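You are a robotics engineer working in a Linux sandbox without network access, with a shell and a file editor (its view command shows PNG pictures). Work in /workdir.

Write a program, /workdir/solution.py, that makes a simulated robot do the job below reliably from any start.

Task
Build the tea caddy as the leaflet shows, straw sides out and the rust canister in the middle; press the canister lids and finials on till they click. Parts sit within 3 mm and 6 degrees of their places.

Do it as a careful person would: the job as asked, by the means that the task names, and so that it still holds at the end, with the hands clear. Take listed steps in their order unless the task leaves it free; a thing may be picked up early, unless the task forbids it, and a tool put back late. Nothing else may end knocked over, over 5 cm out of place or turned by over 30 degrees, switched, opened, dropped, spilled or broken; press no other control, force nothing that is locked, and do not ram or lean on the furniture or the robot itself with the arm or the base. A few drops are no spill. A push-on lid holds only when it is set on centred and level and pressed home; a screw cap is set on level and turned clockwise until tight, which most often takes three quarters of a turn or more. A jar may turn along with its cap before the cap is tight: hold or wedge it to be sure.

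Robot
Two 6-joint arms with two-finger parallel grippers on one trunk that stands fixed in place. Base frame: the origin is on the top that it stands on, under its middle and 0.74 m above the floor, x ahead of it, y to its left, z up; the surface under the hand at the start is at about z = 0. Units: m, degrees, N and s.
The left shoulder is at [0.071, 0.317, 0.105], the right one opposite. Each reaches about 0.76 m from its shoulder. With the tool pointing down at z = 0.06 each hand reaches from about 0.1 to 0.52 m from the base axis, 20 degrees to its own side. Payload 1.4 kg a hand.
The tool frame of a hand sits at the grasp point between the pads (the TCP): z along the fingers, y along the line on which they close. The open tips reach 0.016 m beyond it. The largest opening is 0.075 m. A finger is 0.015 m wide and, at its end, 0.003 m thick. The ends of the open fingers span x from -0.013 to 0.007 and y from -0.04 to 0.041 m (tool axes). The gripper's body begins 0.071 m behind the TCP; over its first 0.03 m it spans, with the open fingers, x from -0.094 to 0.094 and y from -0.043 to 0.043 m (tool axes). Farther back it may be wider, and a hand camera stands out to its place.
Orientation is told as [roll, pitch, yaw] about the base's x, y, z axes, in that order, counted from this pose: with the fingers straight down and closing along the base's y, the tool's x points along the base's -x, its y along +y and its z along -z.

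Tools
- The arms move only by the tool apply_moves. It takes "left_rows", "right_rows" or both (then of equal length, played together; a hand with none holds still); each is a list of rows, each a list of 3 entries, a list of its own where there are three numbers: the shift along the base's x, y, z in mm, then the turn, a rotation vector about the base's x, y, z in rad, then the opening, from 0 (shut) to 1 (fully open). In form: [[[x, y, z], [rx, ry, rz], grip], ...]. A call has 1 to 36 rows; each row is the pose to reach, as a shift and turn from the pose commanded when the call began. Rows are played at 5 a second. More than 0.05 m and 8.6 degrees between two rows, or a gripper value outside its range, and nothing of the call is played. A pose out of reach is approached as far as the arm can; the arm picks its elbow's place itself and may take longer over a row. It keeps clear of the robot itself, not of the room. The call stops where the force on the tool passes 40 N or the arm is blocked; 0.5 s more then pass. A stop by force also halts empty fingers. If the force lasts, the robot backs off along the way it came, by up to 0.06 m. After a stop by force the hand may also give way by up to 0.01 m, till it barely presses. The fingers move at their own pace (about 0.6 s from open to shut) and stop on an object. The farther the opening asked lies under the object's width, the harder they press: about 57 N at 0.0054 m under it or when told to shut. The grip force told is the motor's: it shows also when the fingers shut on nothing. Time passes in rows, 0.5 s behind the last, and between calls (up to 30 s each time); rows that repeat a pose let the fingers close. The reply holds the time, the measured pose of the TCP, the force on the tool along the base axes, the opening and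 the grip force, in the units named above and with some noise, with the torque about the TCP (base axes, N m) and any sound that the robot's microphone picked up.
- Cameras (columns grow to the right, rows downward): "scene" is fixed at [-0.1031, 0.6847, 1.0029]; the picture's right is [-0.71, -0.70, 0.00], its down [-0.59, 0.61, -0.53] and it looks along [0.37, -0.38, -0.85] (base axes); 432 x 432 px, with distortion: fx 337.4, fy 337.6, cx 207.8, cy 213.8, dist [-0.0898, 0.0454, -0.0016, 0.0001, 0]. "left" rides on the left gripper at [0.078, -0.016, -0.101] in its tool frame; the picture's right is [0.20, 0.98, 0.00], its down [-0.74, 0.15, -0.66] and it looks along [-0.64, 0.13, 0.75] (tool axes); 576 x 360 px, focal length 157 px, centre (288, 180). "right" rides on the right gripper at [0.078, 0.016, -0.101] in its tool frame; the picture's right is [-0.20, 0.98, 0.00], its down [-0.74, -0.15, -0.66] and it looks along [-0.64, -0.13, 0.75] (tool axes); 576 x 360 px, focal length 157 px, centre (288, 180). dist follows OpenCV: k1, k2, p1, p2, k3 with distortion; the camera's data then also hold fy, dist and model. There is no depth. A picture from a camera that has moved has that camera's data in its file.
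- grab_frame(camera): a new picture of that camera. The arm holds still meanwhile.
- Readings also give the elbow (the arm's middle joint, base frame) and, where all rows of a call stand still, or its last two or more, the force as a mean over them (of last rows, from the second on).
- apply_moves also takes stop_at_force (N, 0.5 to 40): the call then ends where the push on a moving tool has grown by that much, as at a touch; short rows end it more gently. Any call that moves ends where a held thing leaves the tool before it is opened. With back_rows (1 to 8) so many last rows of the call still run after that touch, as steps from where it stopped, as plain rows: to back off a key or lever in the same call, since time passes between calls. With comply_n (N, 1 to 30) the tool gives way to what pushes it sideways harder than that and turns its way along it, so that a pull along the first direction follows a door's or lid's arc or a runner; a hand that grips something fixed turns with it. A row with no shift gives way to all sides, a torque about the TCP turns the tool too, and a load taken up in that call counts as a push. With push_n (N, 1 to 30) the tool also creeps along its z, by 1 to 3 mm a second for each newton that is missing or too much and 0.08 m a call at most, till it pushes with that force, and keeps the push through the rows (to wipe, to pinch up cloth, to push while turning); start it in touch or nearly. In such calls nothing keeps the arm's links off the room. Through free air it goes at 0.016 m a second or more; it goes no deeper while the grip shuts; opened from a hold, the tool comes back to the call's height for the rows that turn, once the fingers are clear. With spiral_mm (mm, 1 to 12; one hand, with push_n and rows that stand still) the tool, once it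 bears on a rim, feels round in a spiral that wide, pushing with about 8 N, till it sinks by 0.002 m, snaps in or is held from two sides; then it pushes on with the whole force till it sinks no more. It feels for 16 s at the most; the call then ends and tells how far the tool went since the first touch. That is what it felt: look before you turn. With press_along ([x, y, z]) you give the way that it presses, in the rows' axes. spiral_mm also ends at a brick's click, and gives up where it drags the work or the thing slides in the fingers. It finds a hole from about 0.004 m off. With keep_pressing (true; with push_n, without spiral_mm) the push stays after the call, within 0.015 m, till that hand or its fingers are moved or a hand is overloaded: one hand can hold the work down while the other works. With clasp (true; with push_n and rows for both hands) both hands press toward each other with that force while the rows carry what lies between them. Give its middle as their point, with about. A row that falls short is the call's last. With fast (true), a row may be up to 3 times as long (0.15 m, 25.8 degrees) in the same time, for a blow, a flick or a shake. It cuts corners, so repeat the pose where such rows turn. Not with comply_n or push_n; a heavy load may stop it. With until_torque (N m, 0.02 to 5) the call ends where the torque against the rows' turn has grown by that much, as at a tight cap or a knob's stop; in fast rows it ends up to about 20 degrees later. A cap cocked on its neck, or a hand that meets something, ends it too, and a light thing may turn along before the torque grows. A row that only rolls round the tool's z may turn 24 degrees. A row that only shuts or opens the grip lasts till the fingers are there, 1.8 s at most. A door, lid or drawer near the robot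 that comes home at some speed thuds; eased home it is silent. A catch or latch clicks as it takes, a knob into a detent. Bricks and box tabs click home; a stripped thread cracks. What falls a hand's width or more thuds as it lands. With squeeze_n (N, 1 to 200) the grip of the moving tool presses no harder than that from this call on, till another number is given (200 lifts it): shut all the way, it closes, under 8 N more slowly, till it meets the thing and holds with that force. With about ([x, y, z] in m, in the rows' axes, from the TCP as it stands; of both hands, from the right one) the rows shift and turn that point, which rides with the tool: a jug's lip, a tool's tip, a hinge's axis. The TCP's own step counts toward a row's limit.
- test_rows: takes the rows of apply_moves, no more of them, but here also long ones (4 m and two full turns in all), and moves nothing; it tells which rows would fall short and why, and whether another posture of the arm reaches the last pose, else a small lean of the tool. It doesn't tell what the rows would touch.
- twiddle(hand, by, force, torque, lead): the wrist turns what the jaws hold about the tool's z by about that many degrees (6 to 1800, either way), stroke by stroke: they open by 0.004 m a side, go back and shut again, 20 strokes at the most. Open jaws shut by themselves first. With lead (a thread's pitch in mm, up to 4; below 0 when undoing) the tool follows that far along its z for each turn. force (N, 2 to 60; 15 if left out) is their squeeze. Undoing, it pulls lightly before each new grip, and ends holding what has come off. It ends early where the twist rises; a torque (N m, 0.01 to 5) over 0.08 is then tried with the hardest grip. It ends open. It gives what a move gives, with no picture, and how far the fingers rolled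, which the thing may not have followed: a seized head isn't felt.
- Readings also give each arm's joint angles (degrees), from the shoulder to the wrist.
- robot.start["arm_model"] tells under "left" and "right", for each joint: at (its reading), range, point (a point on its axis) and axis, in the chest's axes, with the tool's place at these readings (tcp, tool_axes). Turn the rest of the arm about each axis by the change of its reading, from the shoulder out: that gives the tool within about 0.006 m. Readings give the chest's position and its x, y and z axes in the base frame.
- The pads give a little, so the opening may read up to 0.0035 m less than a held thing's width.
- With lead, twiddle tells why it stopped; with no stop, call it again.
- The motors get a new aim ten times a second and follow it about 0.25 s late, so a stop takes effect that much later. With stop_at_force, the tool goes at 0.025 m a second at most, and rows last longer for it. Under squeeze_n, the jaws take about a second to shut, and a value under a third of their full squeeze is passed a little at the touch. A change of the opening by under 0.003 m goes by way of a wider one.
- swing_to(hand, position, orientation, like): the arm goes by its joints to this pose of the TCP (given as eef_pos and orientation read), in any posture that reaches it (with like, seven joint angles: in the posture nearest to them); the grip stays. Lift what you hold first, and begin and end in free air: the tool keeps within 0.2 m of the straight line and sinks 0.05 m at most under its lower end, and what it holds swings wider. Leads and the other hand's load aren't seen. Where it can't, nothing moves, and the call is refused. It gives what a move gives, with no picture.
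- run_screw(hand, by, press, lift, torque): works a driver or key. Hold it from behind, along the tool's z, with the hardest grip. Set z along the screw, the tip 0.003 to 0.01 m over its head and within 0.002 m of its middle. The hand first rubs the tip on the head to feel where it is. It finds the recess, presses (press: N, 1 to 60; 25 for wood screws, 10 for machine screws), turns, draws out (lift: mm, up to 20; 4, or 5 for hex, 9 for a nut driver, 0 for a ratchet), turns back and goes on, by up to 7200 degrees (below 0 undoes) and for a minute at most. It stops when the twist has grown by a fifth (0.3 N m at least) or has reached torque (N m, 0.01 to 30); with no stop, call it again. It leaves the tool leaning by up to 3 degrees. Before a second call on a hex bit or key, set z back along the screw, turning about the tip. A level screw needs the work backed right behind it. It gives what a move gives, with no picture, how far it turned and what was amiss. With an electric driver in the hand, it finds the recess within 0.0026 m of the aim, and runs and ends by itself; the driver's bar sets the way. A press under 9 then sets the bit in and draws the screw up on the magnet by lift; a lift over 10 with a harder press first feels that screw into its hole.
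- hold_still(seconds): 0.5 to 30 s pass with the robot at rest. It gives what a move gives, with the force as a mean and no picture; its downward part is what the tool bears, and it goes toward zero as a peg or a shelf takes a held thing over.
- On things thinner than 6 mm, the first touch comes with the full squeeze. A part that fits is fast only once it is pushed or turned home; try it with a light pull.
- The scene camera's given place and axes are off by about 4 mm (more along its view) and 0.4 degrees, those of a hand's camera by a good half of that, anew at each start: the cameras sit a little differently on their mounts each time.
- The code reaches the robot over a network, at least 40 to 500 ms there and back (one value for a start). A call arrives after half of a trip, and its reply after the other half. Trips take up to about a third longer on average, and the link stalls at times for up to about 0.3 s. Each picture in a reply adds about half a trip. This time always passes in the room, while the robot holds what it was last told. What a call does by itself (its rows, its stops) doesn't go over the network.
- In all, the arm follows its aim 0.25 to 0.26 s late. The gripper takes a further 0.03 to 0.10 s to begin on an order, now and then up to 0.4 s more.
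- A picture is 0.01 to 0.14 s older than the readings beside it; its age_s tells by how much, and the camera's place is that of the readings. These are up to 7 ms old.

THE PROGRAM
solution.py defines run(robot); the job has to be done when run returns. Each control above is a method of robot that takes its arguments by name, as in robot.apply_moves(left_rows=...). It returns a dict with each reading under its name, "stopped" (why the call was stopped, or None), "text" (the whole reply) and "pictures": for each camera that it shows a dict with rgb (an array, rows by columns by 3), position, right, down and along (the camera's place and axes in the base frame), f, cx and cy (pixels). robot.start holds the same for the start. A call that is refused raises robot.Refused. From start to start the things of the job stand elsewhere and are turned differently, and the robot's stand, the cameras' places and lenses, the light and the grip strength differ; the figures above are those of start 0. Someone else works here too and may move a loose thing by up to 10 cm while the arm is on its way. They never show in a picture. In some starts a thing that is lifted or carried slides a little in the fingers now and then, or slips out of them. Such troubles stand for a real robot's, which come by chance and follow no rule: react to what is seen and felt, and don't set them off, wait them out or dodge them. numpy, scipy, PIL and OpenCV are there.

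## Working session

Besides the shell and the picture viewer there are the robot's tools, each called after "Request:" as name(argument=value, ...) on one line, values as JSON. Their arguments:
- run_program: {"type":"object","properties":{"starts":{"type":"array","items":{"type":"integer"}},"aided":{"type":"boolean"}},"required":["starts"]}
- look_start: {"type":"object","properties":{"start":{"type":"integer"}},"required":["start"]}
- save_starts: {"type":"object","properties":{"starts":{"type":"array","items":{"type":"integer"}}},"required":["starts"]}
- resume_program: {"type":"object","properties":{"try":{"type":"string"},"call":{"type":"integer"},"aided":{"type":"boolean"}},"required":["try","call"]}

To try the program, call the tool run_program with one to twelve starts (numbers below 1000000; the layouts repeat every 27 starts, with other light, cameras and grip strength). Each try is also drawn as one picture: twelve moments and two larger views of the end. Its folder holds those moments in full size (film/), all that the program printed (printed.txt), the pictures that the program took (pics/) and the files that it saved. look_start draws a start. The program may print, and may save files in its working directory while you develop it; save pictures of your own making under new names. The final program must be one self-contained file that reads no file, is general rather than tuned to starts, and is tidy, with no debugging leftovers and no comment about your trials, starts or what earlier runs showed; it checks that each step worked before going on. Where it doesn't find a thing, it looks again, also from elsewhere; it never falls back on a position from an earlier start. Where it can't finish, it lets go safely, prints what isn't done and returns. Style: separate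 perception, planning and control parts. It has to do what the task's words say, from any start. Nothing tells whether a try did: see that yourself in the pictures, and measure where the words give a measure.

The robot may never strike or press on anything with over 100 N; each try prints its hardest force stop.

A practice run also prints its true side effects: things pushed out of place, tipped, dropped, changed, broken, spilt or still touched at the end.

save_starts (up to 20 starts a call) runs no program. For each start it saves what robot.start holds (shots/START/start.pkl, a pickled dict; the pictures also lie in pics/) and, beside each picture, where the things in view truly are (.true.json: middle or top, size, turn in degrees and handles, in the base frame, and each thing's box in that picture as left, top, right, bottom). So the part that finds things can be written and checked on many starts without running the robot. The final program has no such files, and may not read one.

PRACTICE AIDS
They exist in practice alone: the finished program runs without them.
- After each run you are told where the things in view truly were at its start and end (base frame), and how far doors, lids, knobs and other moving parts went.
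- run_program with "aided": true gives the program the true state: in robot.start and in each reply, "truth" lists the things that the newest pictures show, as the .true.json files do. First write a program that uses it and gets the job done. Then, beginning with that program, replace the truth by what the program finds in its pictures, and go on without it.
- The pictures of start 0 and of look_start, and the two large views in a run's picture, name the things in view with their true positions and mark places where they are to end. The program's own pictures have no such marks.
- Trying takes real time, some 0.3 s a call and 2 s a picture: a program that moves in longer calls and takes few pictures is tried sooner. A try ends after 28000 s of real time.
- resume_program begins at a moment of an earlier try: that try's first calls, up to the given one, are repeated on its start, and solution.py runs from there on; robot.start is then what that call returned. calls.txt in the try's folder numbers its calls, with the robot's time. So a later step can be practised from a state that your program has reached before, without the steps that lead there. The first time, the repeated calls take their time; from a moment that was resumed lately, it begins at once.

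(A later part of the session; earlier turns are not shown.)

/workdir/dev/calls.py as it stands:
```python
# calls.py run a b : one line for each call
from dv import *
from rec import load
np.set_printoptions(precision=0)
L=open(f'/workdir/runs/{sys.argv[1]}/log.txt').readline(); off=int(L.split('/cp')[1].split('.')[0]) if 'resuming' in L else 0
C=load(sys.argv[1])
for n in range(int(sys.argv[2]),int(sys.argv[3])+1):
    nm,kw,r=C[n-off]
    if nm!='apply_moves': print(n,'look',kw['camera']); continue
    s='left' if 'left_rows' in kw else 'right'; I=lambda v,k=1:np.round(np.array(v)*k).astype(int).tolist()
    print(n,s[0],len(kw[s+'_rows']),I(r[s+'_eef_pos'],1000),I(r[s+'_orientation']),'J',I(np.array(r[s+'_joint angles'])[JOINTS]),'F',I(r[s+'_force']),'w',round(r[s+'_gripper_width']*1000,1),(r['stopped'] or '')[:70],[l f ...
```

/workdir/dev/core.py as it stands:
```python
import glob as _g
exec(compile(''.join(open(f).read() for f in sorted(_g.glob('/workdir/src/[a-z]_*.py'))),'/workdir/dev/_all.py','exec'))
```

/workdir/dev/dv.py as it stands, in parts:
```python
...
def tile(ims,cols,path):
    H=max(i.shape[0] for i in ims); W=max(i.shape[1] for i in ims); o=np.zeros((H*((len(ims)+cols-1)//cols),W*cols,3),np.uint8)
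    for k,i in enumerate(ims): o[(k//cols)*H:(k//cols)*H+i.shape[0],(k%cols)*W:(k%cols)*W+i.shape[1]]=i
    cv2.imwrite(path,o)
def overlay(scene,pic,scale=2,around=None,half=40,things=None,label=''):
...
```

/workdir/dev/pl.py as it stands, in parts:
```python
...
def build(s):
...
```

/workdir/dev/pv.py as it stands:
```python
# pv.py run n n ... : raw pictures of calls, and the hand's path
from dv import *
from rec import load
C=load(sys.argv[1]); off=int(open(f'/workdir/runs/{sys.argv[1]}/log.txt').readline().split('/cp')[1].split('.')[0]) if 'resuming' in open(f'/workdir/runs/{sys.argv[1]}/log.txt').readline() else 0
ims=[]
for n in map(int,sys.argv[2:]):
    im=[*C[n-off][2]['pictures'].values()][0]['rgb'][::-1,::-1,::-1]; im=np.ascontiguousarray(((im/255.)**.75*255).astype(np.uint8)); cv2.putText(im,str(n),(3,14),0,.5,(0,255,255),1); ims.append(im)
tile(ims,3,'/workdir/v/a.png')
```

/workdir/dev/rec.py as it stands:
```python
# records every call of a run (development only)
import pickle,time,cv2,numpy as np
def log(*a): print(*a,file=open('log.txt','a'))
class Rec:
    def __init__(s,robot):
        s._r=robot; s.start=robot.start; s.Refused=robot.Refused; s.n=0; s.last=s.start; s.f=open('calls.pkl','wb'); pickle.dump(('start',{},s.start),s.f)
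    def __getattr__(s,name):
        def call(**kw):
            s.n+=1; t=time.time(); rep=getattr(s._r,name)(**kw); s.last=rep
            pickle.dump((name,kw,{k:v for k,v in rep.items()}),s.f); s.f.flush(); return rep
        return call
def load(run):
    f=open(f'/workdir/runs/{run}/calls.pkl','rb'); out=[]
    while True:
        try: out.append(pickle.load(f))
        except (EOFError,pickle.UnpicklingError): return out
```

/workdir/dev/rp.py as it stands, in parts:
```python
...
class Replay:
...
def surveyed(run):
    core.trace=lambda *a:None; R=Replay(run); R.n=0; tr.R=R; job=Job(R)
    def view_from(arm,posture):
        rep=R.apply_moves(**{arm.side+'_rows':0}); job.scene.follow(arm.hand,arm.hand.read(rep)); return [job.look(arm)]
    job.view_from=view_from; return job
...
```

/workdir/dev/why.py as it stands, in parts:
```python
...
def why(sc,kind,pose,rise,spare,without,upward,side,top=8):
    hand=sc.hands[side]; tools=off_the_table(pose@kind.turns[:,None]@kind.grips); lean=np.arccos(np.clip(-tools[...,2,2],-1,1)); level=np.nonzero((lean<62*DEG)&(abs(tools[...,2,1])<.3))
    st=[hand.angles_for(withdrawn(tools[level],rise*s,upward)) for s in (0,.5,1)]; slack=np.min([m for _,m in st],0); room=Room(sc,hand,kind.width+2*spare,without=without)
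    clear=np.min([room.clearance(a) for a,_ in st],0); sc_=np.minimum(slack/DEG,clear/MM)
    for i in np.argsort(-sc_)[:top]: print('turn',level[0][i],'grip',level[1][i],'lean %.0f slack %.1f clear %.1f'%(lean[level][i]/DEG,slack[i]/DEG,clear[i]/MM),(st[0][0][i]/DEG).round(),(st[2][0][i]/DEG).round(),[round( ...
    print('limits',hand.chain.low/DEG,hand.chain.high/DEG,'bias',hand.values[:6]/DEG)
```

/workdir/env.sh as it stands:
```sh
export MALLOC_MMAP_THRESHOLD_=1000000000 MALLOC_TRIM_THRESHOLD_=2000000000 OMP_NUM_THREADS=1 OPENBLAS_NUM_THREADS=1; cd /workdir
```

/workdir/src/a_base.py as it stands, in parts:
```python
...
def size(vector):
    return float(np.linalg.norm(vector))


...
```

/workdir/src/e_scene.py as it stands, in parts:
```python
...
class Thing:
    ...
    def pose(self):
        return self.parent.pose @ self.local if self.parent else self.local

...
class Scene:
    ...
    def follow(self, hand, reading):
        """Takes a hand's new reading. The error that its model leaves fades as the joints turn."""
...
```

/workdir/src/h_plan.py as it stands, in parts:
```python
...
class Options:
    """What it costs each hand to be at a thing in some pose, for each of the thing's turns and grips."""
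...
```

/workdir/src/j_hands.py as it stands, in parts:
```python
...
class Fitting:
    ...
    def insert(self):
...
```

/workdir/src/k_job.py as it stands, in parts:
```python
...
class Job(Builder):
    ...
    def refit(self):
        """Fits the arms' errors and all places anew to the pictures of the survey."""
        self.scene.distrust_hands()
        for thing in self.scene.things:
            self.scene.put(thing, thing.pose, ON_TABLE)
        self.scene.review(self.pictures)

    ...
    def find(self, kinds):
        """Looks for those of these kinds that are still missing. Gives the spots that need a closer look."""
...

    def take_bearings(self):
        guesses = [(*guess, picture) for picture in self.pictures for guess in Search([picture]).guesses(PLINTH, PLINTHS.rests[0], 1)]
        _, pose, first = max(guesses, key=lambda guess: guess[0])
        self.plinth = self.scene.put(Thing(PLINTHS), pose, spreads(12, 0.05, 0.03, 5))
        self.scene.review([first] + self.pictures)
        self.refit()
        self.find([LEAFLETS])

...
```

```bash
. /workdir/env.sh; cd /workdir; python dev/pv.py 017_start8 2 4 6 8 10 12 14 16 18 20 22 24 26 2>&1 | tail -3; python dev/calls.py 017_start8 1 30 | cut -c1-200
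```

```text
    im=[*C[n-off][2]['pictures'].values()][0]['rgb'][::-1,::-1,::-1]; im=np.ascontiguousarray(((im/255.)**.75*255).astype(np.uint8)); cv2.putText(im,str(n),(3,14),0,.5,(0,255,255),1); ims.append(im)
       ~~~~~~~~~~~~~~~~~~~~~~~~~~~~~~~~~~~^^^
IndexError: list index out of range
1 l 4 [394, 297, 172] [0, -8, 0] J [0, 17, 73, 82, 90, 0] F [4, 1, 2] w 74.9  
2 l 26 [216, 506, 315] [-38, 40, 146] J [-90, -20, 100, 80, 40, 80] F [1, 1, 1] w 74.9  
3 look left
4 l 7 [314, 456, 212] [-4, 41, 155] J [-60, -10, 110, 70, 50, 100] F [-1, 0, 0] w 74.9  
5 look left
6 l 7 [357, 350, 329] [-18, 50, 122] J [-41, -10, 90, 81, 40, 99] F [0, 1, 0] w 74.9  
7 look left
8 l 7 [285, 304, 198] [-9, 39, 117] J [-40, -20, 120, 80, 50, 81] F [0, 0, 1] w 74.9  
9 look left
10 l 16 [264, 220, 216] [-10, -20, 34] J [20, -20, 100, 80, 100, 50] F [0, 1, 1] w 74.9  
11 look left
12 l 27 [276, 153, 301] [39, 14, -141] J [50, -30, 101, 70, 100, -99] F [0, 2, -2] w 74.9  
13 look left
14 l 17 [304, 536, 207] [9, 39, -57] J [-20, 10, 90, 80, 130, -80] F [-3, -1, 0] w 74.9  
15 look left
16 l 13 [158, 522, 225] [19, -22, -17] J [-69, -20, 99, 79, 71, -80] F [1, 0, 0] w 74.9  
17 look left
18 r 3 [398, -298, 172] [0, -8, 0] J [0, 18, 71, 82, 90, 0] F [6, 0, 4] w 75.0  
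19 r 11 [252, -84, 255] [51, 6, 7] J [20, 0, 90, 80, 40, 20] F [0, -1, 1] w 75.0  
20 look right
21 r 23 [331, -466, 238] [-12, 49, -165] J [-61, 0, 100, 81, 40, 99] F [0, -1, 0] w 75.0  
22 look right
23 r 35 [291, -378, 228] [-34, -26, 76] J [-29, -30, 110, 69, 60, -89] F [0, 1, 0] w 75.0  
24 look right
25 r 19 [277, -107, 254] [-5, 41, 164] J [70, -10, 100, 80, 130, -99] F [1, -1, -1] w 75.0  
26 look right
27 l 13 [134, 505, 262] [0, -35, 70] J [-70, -25, 95, 75, 90, 0] F [-1, 1, 0] w 74.9  
28 r 16 [308, -156, 131] [8, -20, 81] J [25, 4, 99, 73, 69, -57] F [0, 1, 0] w 75.0  
29 look right
30 r 12 [284, -82, 176] [-7, -20, 22] J [49, 4, 88, 72, 106, 26] F [0, -2, -2] w 75.0  
```

```bash
. /workdir/env.sh; cd /workdir; python dev/pv.py 017_start8 3 5 7 9 11 13 15 17 20 22 24 26 2>&1 | tail -3
```

```text
(no output)
```

View /workdir/v/a.png

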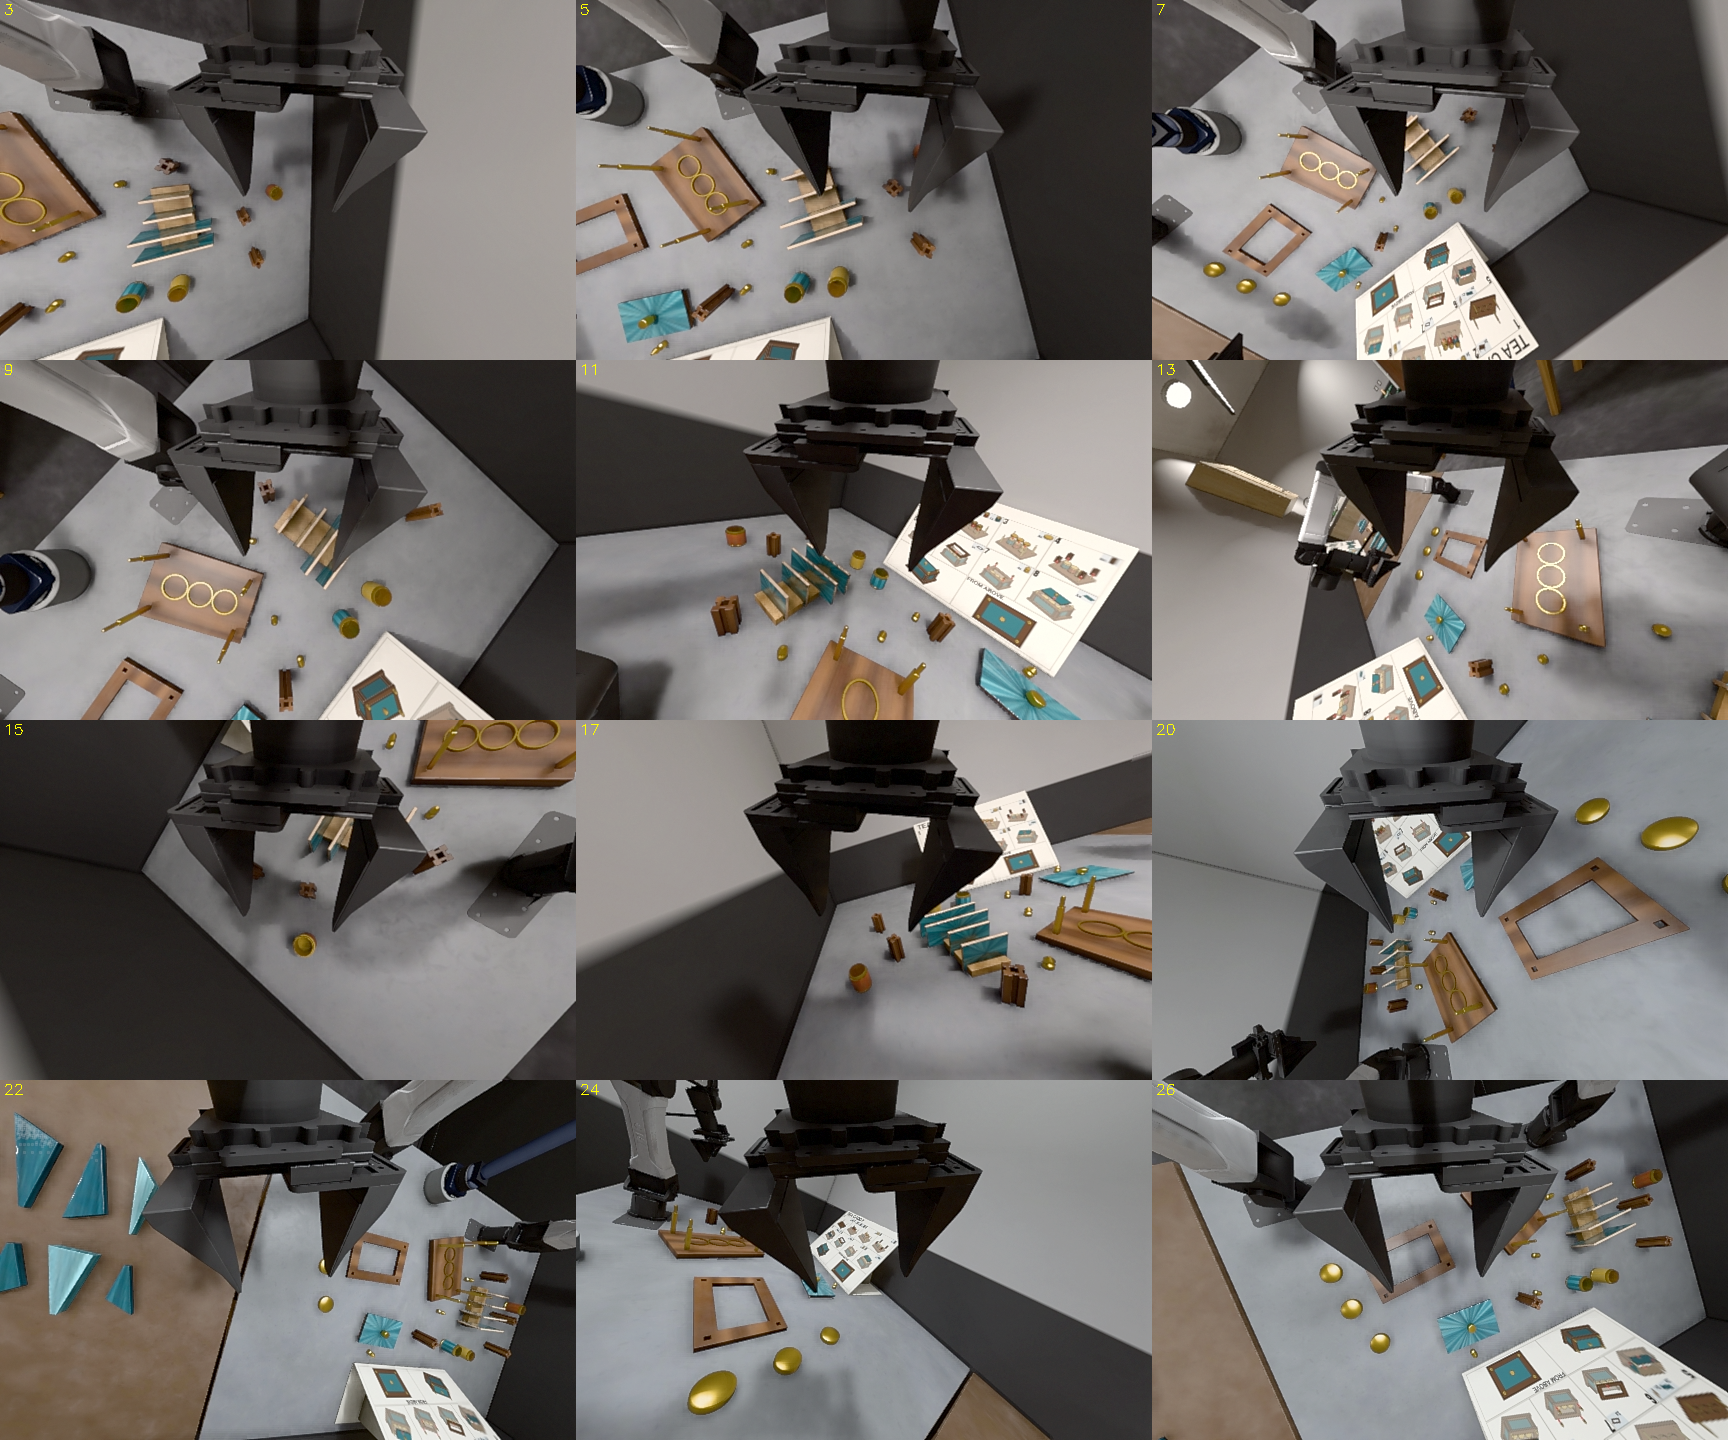

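```bash
. /workdir/env.sh; cd /workdir; cat > dev/sv.py <<'E'
# sv.py run : replay of the first 12 views, per-picture fits
from rp import *
run=sys.argv[1]; job=surveyed(run); sc=job.scene
def rep(tag):
    print(tag,{s:(h.values[:6]/DEG).round(1) for s,h in sc.hands.items()})
for side,posture in VIEWS:
    job.pictures+=job.view_from(job.arms[side],0)
    print(side,[(t.kind.name,t.seen,{k:round(float(v),2) for k,v in getattr(t,'last',{}).items()}) for t in sc.things])
    if len(job.pictures)==4: job.take_bearings(); rep('bearings')
job.refit(); rep('refit')
job.find(LARGE); print([t.kind.name for t in sc.things]); rep('large')
ims=[]
for p in job.pictures:
    sc.follow(p.hand,p.reading); ims.append(overlay(sc,p,1))
tile(ims,3,'/workdir/v/a.png')
E
cd dev; time python sv.py 017_start8
```

```text
left []
left []
left []
left []
bearings {'left': array([ 0.2,  1.0, -0.8, -2.9, -0.4, -3.4]), 'right': array([0.0, 0.0, 0.0, 0.0, 0.0, 0.0])}
left [('plinth', True, {'share': 0.98, 'contrast': 0.83, 'chi': 1.21, 'blur': 2.26, 'n': 210.0}), ('leaflet', True, {'share': 0.5, 'contrast': 0.36, 'chi': 2.18, 'blur': 5.5, 'n': 159.0})]
left [('plinth', True, {'share': 0.94, 'contrast': 0.49, 'chi': 6.15, 'blur': 1.52, 'n': 393.0}), ('leaflet', None, {'share': 0.5, 'contrast': 0.36, 'chi': 2.18, 'blur': 5.5, 'n': 159.0})]
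left [('plinth', True, {'share': 0.95, 'contrast': 0.77, 'chi': 0.43, 'blur': 2.6, 'n': 128.0}), ('leaflet', None, {'share': 0.5, 'contrast': 0.36, 'chi': 2.18, 'blur': 5.5, 'n': 159.0})]
left [('plinth', True, {'share': 0.88, 'contrast': 0.74, 'chi': 3.01, 'blur': 1.4, 'n': 143.0}), ('leaflet', False, {'share': 0.26, 'contrast': 0.16, 'chi': 4.7, 'blur': 0.77, 'n': 82.0})]
right [('plinth', False, {'share': 0.13, 'contrast': 0.07, 'chi': 7.65, 'blur': 3.78, 'n': 383.0}), ('leaflet', True, {'share': 1.0, 'contrast': 1.0, 'chi': 4.51, 'blur': 9.36, 'n': 53.0})]
right [('plinth', False, {'share': 0.17, 'contrast': 0.04, 'chi': 8.21, 'blur': 1.81, 'n': 270.0}), ('leaflet', True, {'share': 0.65, 'contrast': 0.6, 'chi': 16.01, 'blur': 4.83, 'n': 75.0})]
right [('plinth', False, {'share': 0.23, 'contrast': 0.01, 'chi': 0.14, 'blur': 3.61, 'n': 218.0}), ('leaflet', False, {'share': 0.43, 'contrast': 0.35, 'chi': 9.36, 'blur': 1.86, 'n': 127.0})]
right [('plinth', False, {'share': 0.09, 'contrast': 0.01, 'chi': 0.62, 'blur': 1.43, 'n': 135.0}), ('leaflet', True, {'share': 0.6, 'contrast': 0.66, 'chi': 25.05, 'blur': 5.83, 'n': 104.0})]
refit {'left': array([ 0.4,  0.5, -0.9, -2.8, -0.3, -3.4]), 'right': array([ 2.7, -1.1, -0.7,  2.1,  0.8, -0.5])}
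['plinth', 'leaflet', 'rack of panels']
large {'left': array([ 0.1,  0.8, -1.3, -2.5, -0.3, -3.6]), 'right': array([ 2.3, -2.3,  0.2,  2.4,  0.8, -0.5])}
real	0m35.698s
user	0m34.948s
sys	0m0.852s
```

View /workdir/v/a.png

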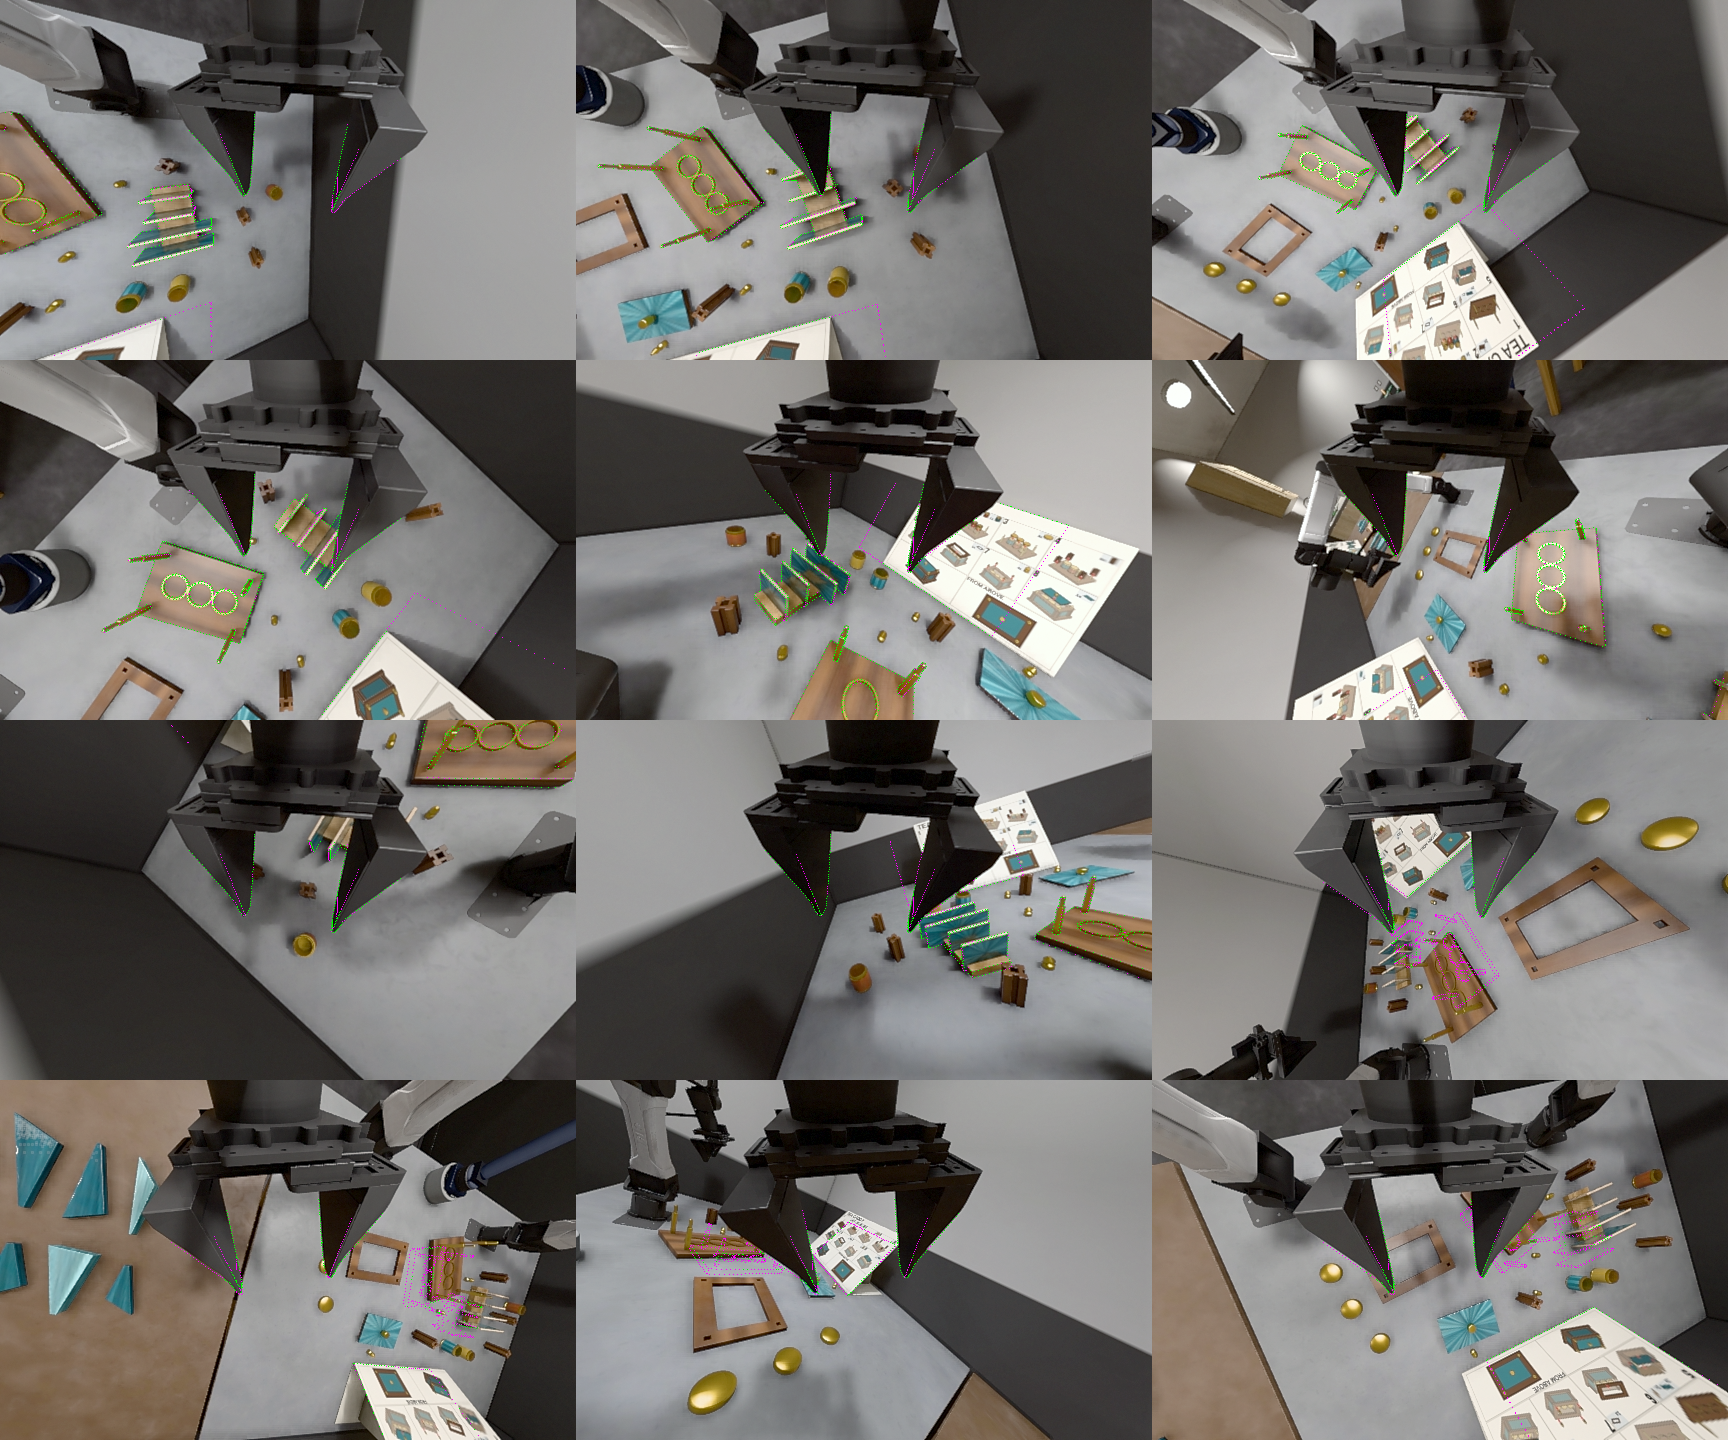

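```bash
. /workdir/env.sh; cd /workdir; cat dev/pl.py dev/why.py dev/ed.py; grep -n -B1 -A1 FAIL /tmp/pl.txt | cut -c1-400 | head -40
```

```text
# planning-only check on the saved starts
from dv import *
import json,glob
def truth(s):
    T={}
    for f in glob.glob(f'/workdir/shots/{s}/pics/*.true.json'):
        d=json.load(open(f)); d=d if isinstance(d,list) else d.get('things',d)
        for t in d: T[t['name'],*t['centre']]=t
    return list(T.values())
K={'caddy plinth':PLINTHS,'teal tea canister':CANISTERS[0],'rust tea canister':CANISTERS[1],'golden tea canister':CANISTERS[2],'grooved post':POSTS,'short straw panel':PANELS[41],'long straw panel':PANELS[71],'caddy collar':COLLARS,'sunburst lid':SUNBURSTS,'canister lid':CAPS,'brass finial':FINIALS}
def build(s):
    st=pickle.load(open(f'/workdir/shots/{s}/start.pkl','rb')); sc=Scene(st); sp=spreads(1,1,1,1)
    for t in truth(s):
        if t['name'] not in K: continue
        p=truth_pose(t)
        if t['tilt']>45: p=upright(*t['centre'][:2],0,t['yaw']*DEG)@POSTS.rests[1].pose
        sc.put(Thing(K[t['name']]),p,sp)
    sc.put(Thing(LEAFLETS),upright(.42,.085,0,-44*DEG) if s%27==18 else upright(.58,.22),sp)
    for side,sw in (('left',-100),('right',80)):
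        h=sc.hands[side]; h.take((np.array([sw,-25,95,75,90,0])*DEG,np.zeros(6),OPEN))
    return sc
if __name__=='__main__':
  for s in map(int,sys.argv[1:]):
    sc=build(s); pl=[t for t in sc.things if t.kind is PLINTHS][0]; out=[]; t0=time.time(); used=set()
    for name,seats in caddy(pl):
        seats=list(seats); o=[]
        while seats:
            things=[t for t in sc.things if t.kind in [x.kind for x in seats] and t not in used]
            if not things:
                x=seats.pop(); c=Options.to_set(sc,x).costs; o.append('(%.0f)'%min(v.min() for v in c.values())); x.part=sc.put(Thing(x.kind),x.pose,spreads(1,1,1,1)); used.add(x.part); continue
            m=plan(sc,things,seats)
            if m is None or len(o)>12:
                o.append('FAIL[%s|%s]'%tuple(','.join('%.0f'%min(v.min() for v in O.costs.values()) for O in L) for L in ([Options.to_take(sc,t,t.pose) for t in things],[Options.to_set(sc,x) for x in seats])))
                x=seats.pop(); t=[t for t in things if t.kind is x.kind][0] if any(t.kind is x.kind for t in things) else Thing(x.kind); x.part=sc.put(t,x.pose,spreads(1,1,1,1)); used.add(t); continue
            l1=np.degrees(np.arccos(-(m.thing.pose@m.grip)[2,2].clip(-1,1)))
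            o.append(f"{m.side[0]}{l1:.0f}{'' if m.seat.on else '~'}:{m.cost:.0f}")
            h=sc.hands[m.side]; sc.put(m.thing,h.pose@inverse(inverse(m.thing.pose)@off_the_table(m.thing.pose@m.grip)),spreads(1,1,1,1),h); sp=best_spin(sc,m.thing,m.seat)
            if sp is None: o.append('NOSPIN'); sp=np.eye(4)
            sc.put(m.thing,m.seat.pose@sp,spreads(1,1,1,1))
            if m.seat.on: seats.remove(m.seat); m.seat.part=m.thing; used.add(m.thing)
        out.append(name[-7:]+' '+' '.join(o))
    print(s,round(time.time()-t0),'|'.join(out).replace('|nisters',''),flush=True)
from dv import *
import tr
def why(sc,kind,pose,rise,spare,without,upward,side,top=8):
    hand=sc.hands[side]; tools=off_the_table(pose@kind.turns[:,None]@kind.grips); lean=np.arccos(np.clip(-tools[...,2,2],-1,1)); level=np.nonzero((lean<62*DEG)&(abs(tools[...,2,1])<.3))
    st=[hand.angles_for(withdrawn(tools[level],rise*s,upward)) for s in (0,.5,1)]; slack=np.min([m for _,m in st],0); room=Room(sc,hand,kind.width+2*spare,without=without)
    clear=np.min([room.clearance(a) for a,_ in st],0); sc_=np.minimum(slack/DEG,clear/MM)
    for i in np.argsort(-sc_)[:top]: print('turn',level[0][i],'grip',level[1][i],'lean %.0f slack %.1f clear %.1f'%(lean[level][i]/DEG,slack[i]/DEG,clear[i]/MM),(st[0][0][i]/DEG).round(),(st[2][0][i]/DEG).round(),[round(room.clearance(a[i:i+1])[0]/MM,1) for a,_ in st])
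    print('limits',hand.chain.low/DEG,hand.chain.high/DEG,'bias',hand.values[:6]/DEG)
def sub(f,a,b):
    f='/workdir/'+f; s=open(f).read(); assert s.count(a)==1,(f,a,s.count(a)); open(f,'w').write(s.replace(a,b))
def cut(f,a,b,new=''):
    """replace from a up to (not including) b"""
    f='/workdir/'+f; s=open(f).read(); assert s.count(a)==1,(f,a,s.count(a)); i=s.index(a); j=s.index(b,i+1) if b else len(s); open(f,'w').write(s[:i]+new+s[j:])
18-17 20 nisters l30:3 l0:0 l0:0|er lids l10:1 r0~:3 l0:0 (0)|posts l5:0 l5:0 l10:0 l25:2|panels l0:0 l0:0 l5:2 l5:3|collar l0:0|finials (2) (2) (2) (2)|rst lid r0~:3 l0:0
19:18 28 nisters FAIL[inf|0] l55~:13 l0:0 l35~:6 l0:0|er lids l5:1 r20:2 (0)|posts l5:0 l5:0 l25:3 FAIL[inf|1]|panels l10:1 l10:2 l10:3 l10~:6 l5:2|collar l0:0|finials (2) (2) (2) (2)|rst lid l30:5
20-19 14 nisters l0:0 l0:0 l10:0|er lids r0~:3 l0:0 r0~:3 l0:0 (0)|posts l5:0 l5:0 l15:1 l15:1|panels l5:0 l0:2 l0:4 l20:5|collar l0:0|finials (2) (2) (2) (2)|rst lid l30:3
21:20 13 nisters l40:6 l0:0 l0:0|er lids l0:0 r15:1 (0)|posts l5:0 l5:0 l5:0 FAIL[inf|0]|panels l0:0 l5:1 l0:2 l5:4|collar l0:0|finials (2) (2) (2) (2)|rst lid l10:1
22-21 14 nisters l0:0 l25:4 l10:1|er lids l10:1 r30~:5 l0:0 (0)|posts l5:0 l5:0 l10:0 l10:0|panels l5:1 l5:1 l0:2 l0:3|collar l0:0|finials (2) (2) (2) (2)|rst lid l30:3
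23-22 17 nisters l30:4 l0:0 l20:2|er lids l0:0 r0~:3 l0:0 (0)|posts l5:0 l5:0 l10:0 l15:1|panels l5:0 l0:2 l0:3 l20:5|collar l0:0|finials (2) (2) (2) (2)|rst lid l30:4
24:23 15 nisters l10:0 l35:5 l0:0|er lids l10:1 r15:2 (0)|posts l5:0 l5:0 l20:2 FAIL[inf|0]|panels l0:0 l5:1 l10:2 l5:3|collar l0:0|finials (2) (2) (2) (2)|rst lid l20:2
25-24 20 nisters l0:0 l5:0 l10:1|er lids r0~:3 l0:0 r35:5 (0)|posts l5:0 l5:0 l25:3 l30:4|panels l5:0 l5:1 l0:2 l0~:6 l0:3|collar l0:0|finials (2) (2) (2) (2)|rst lid l20:2
```

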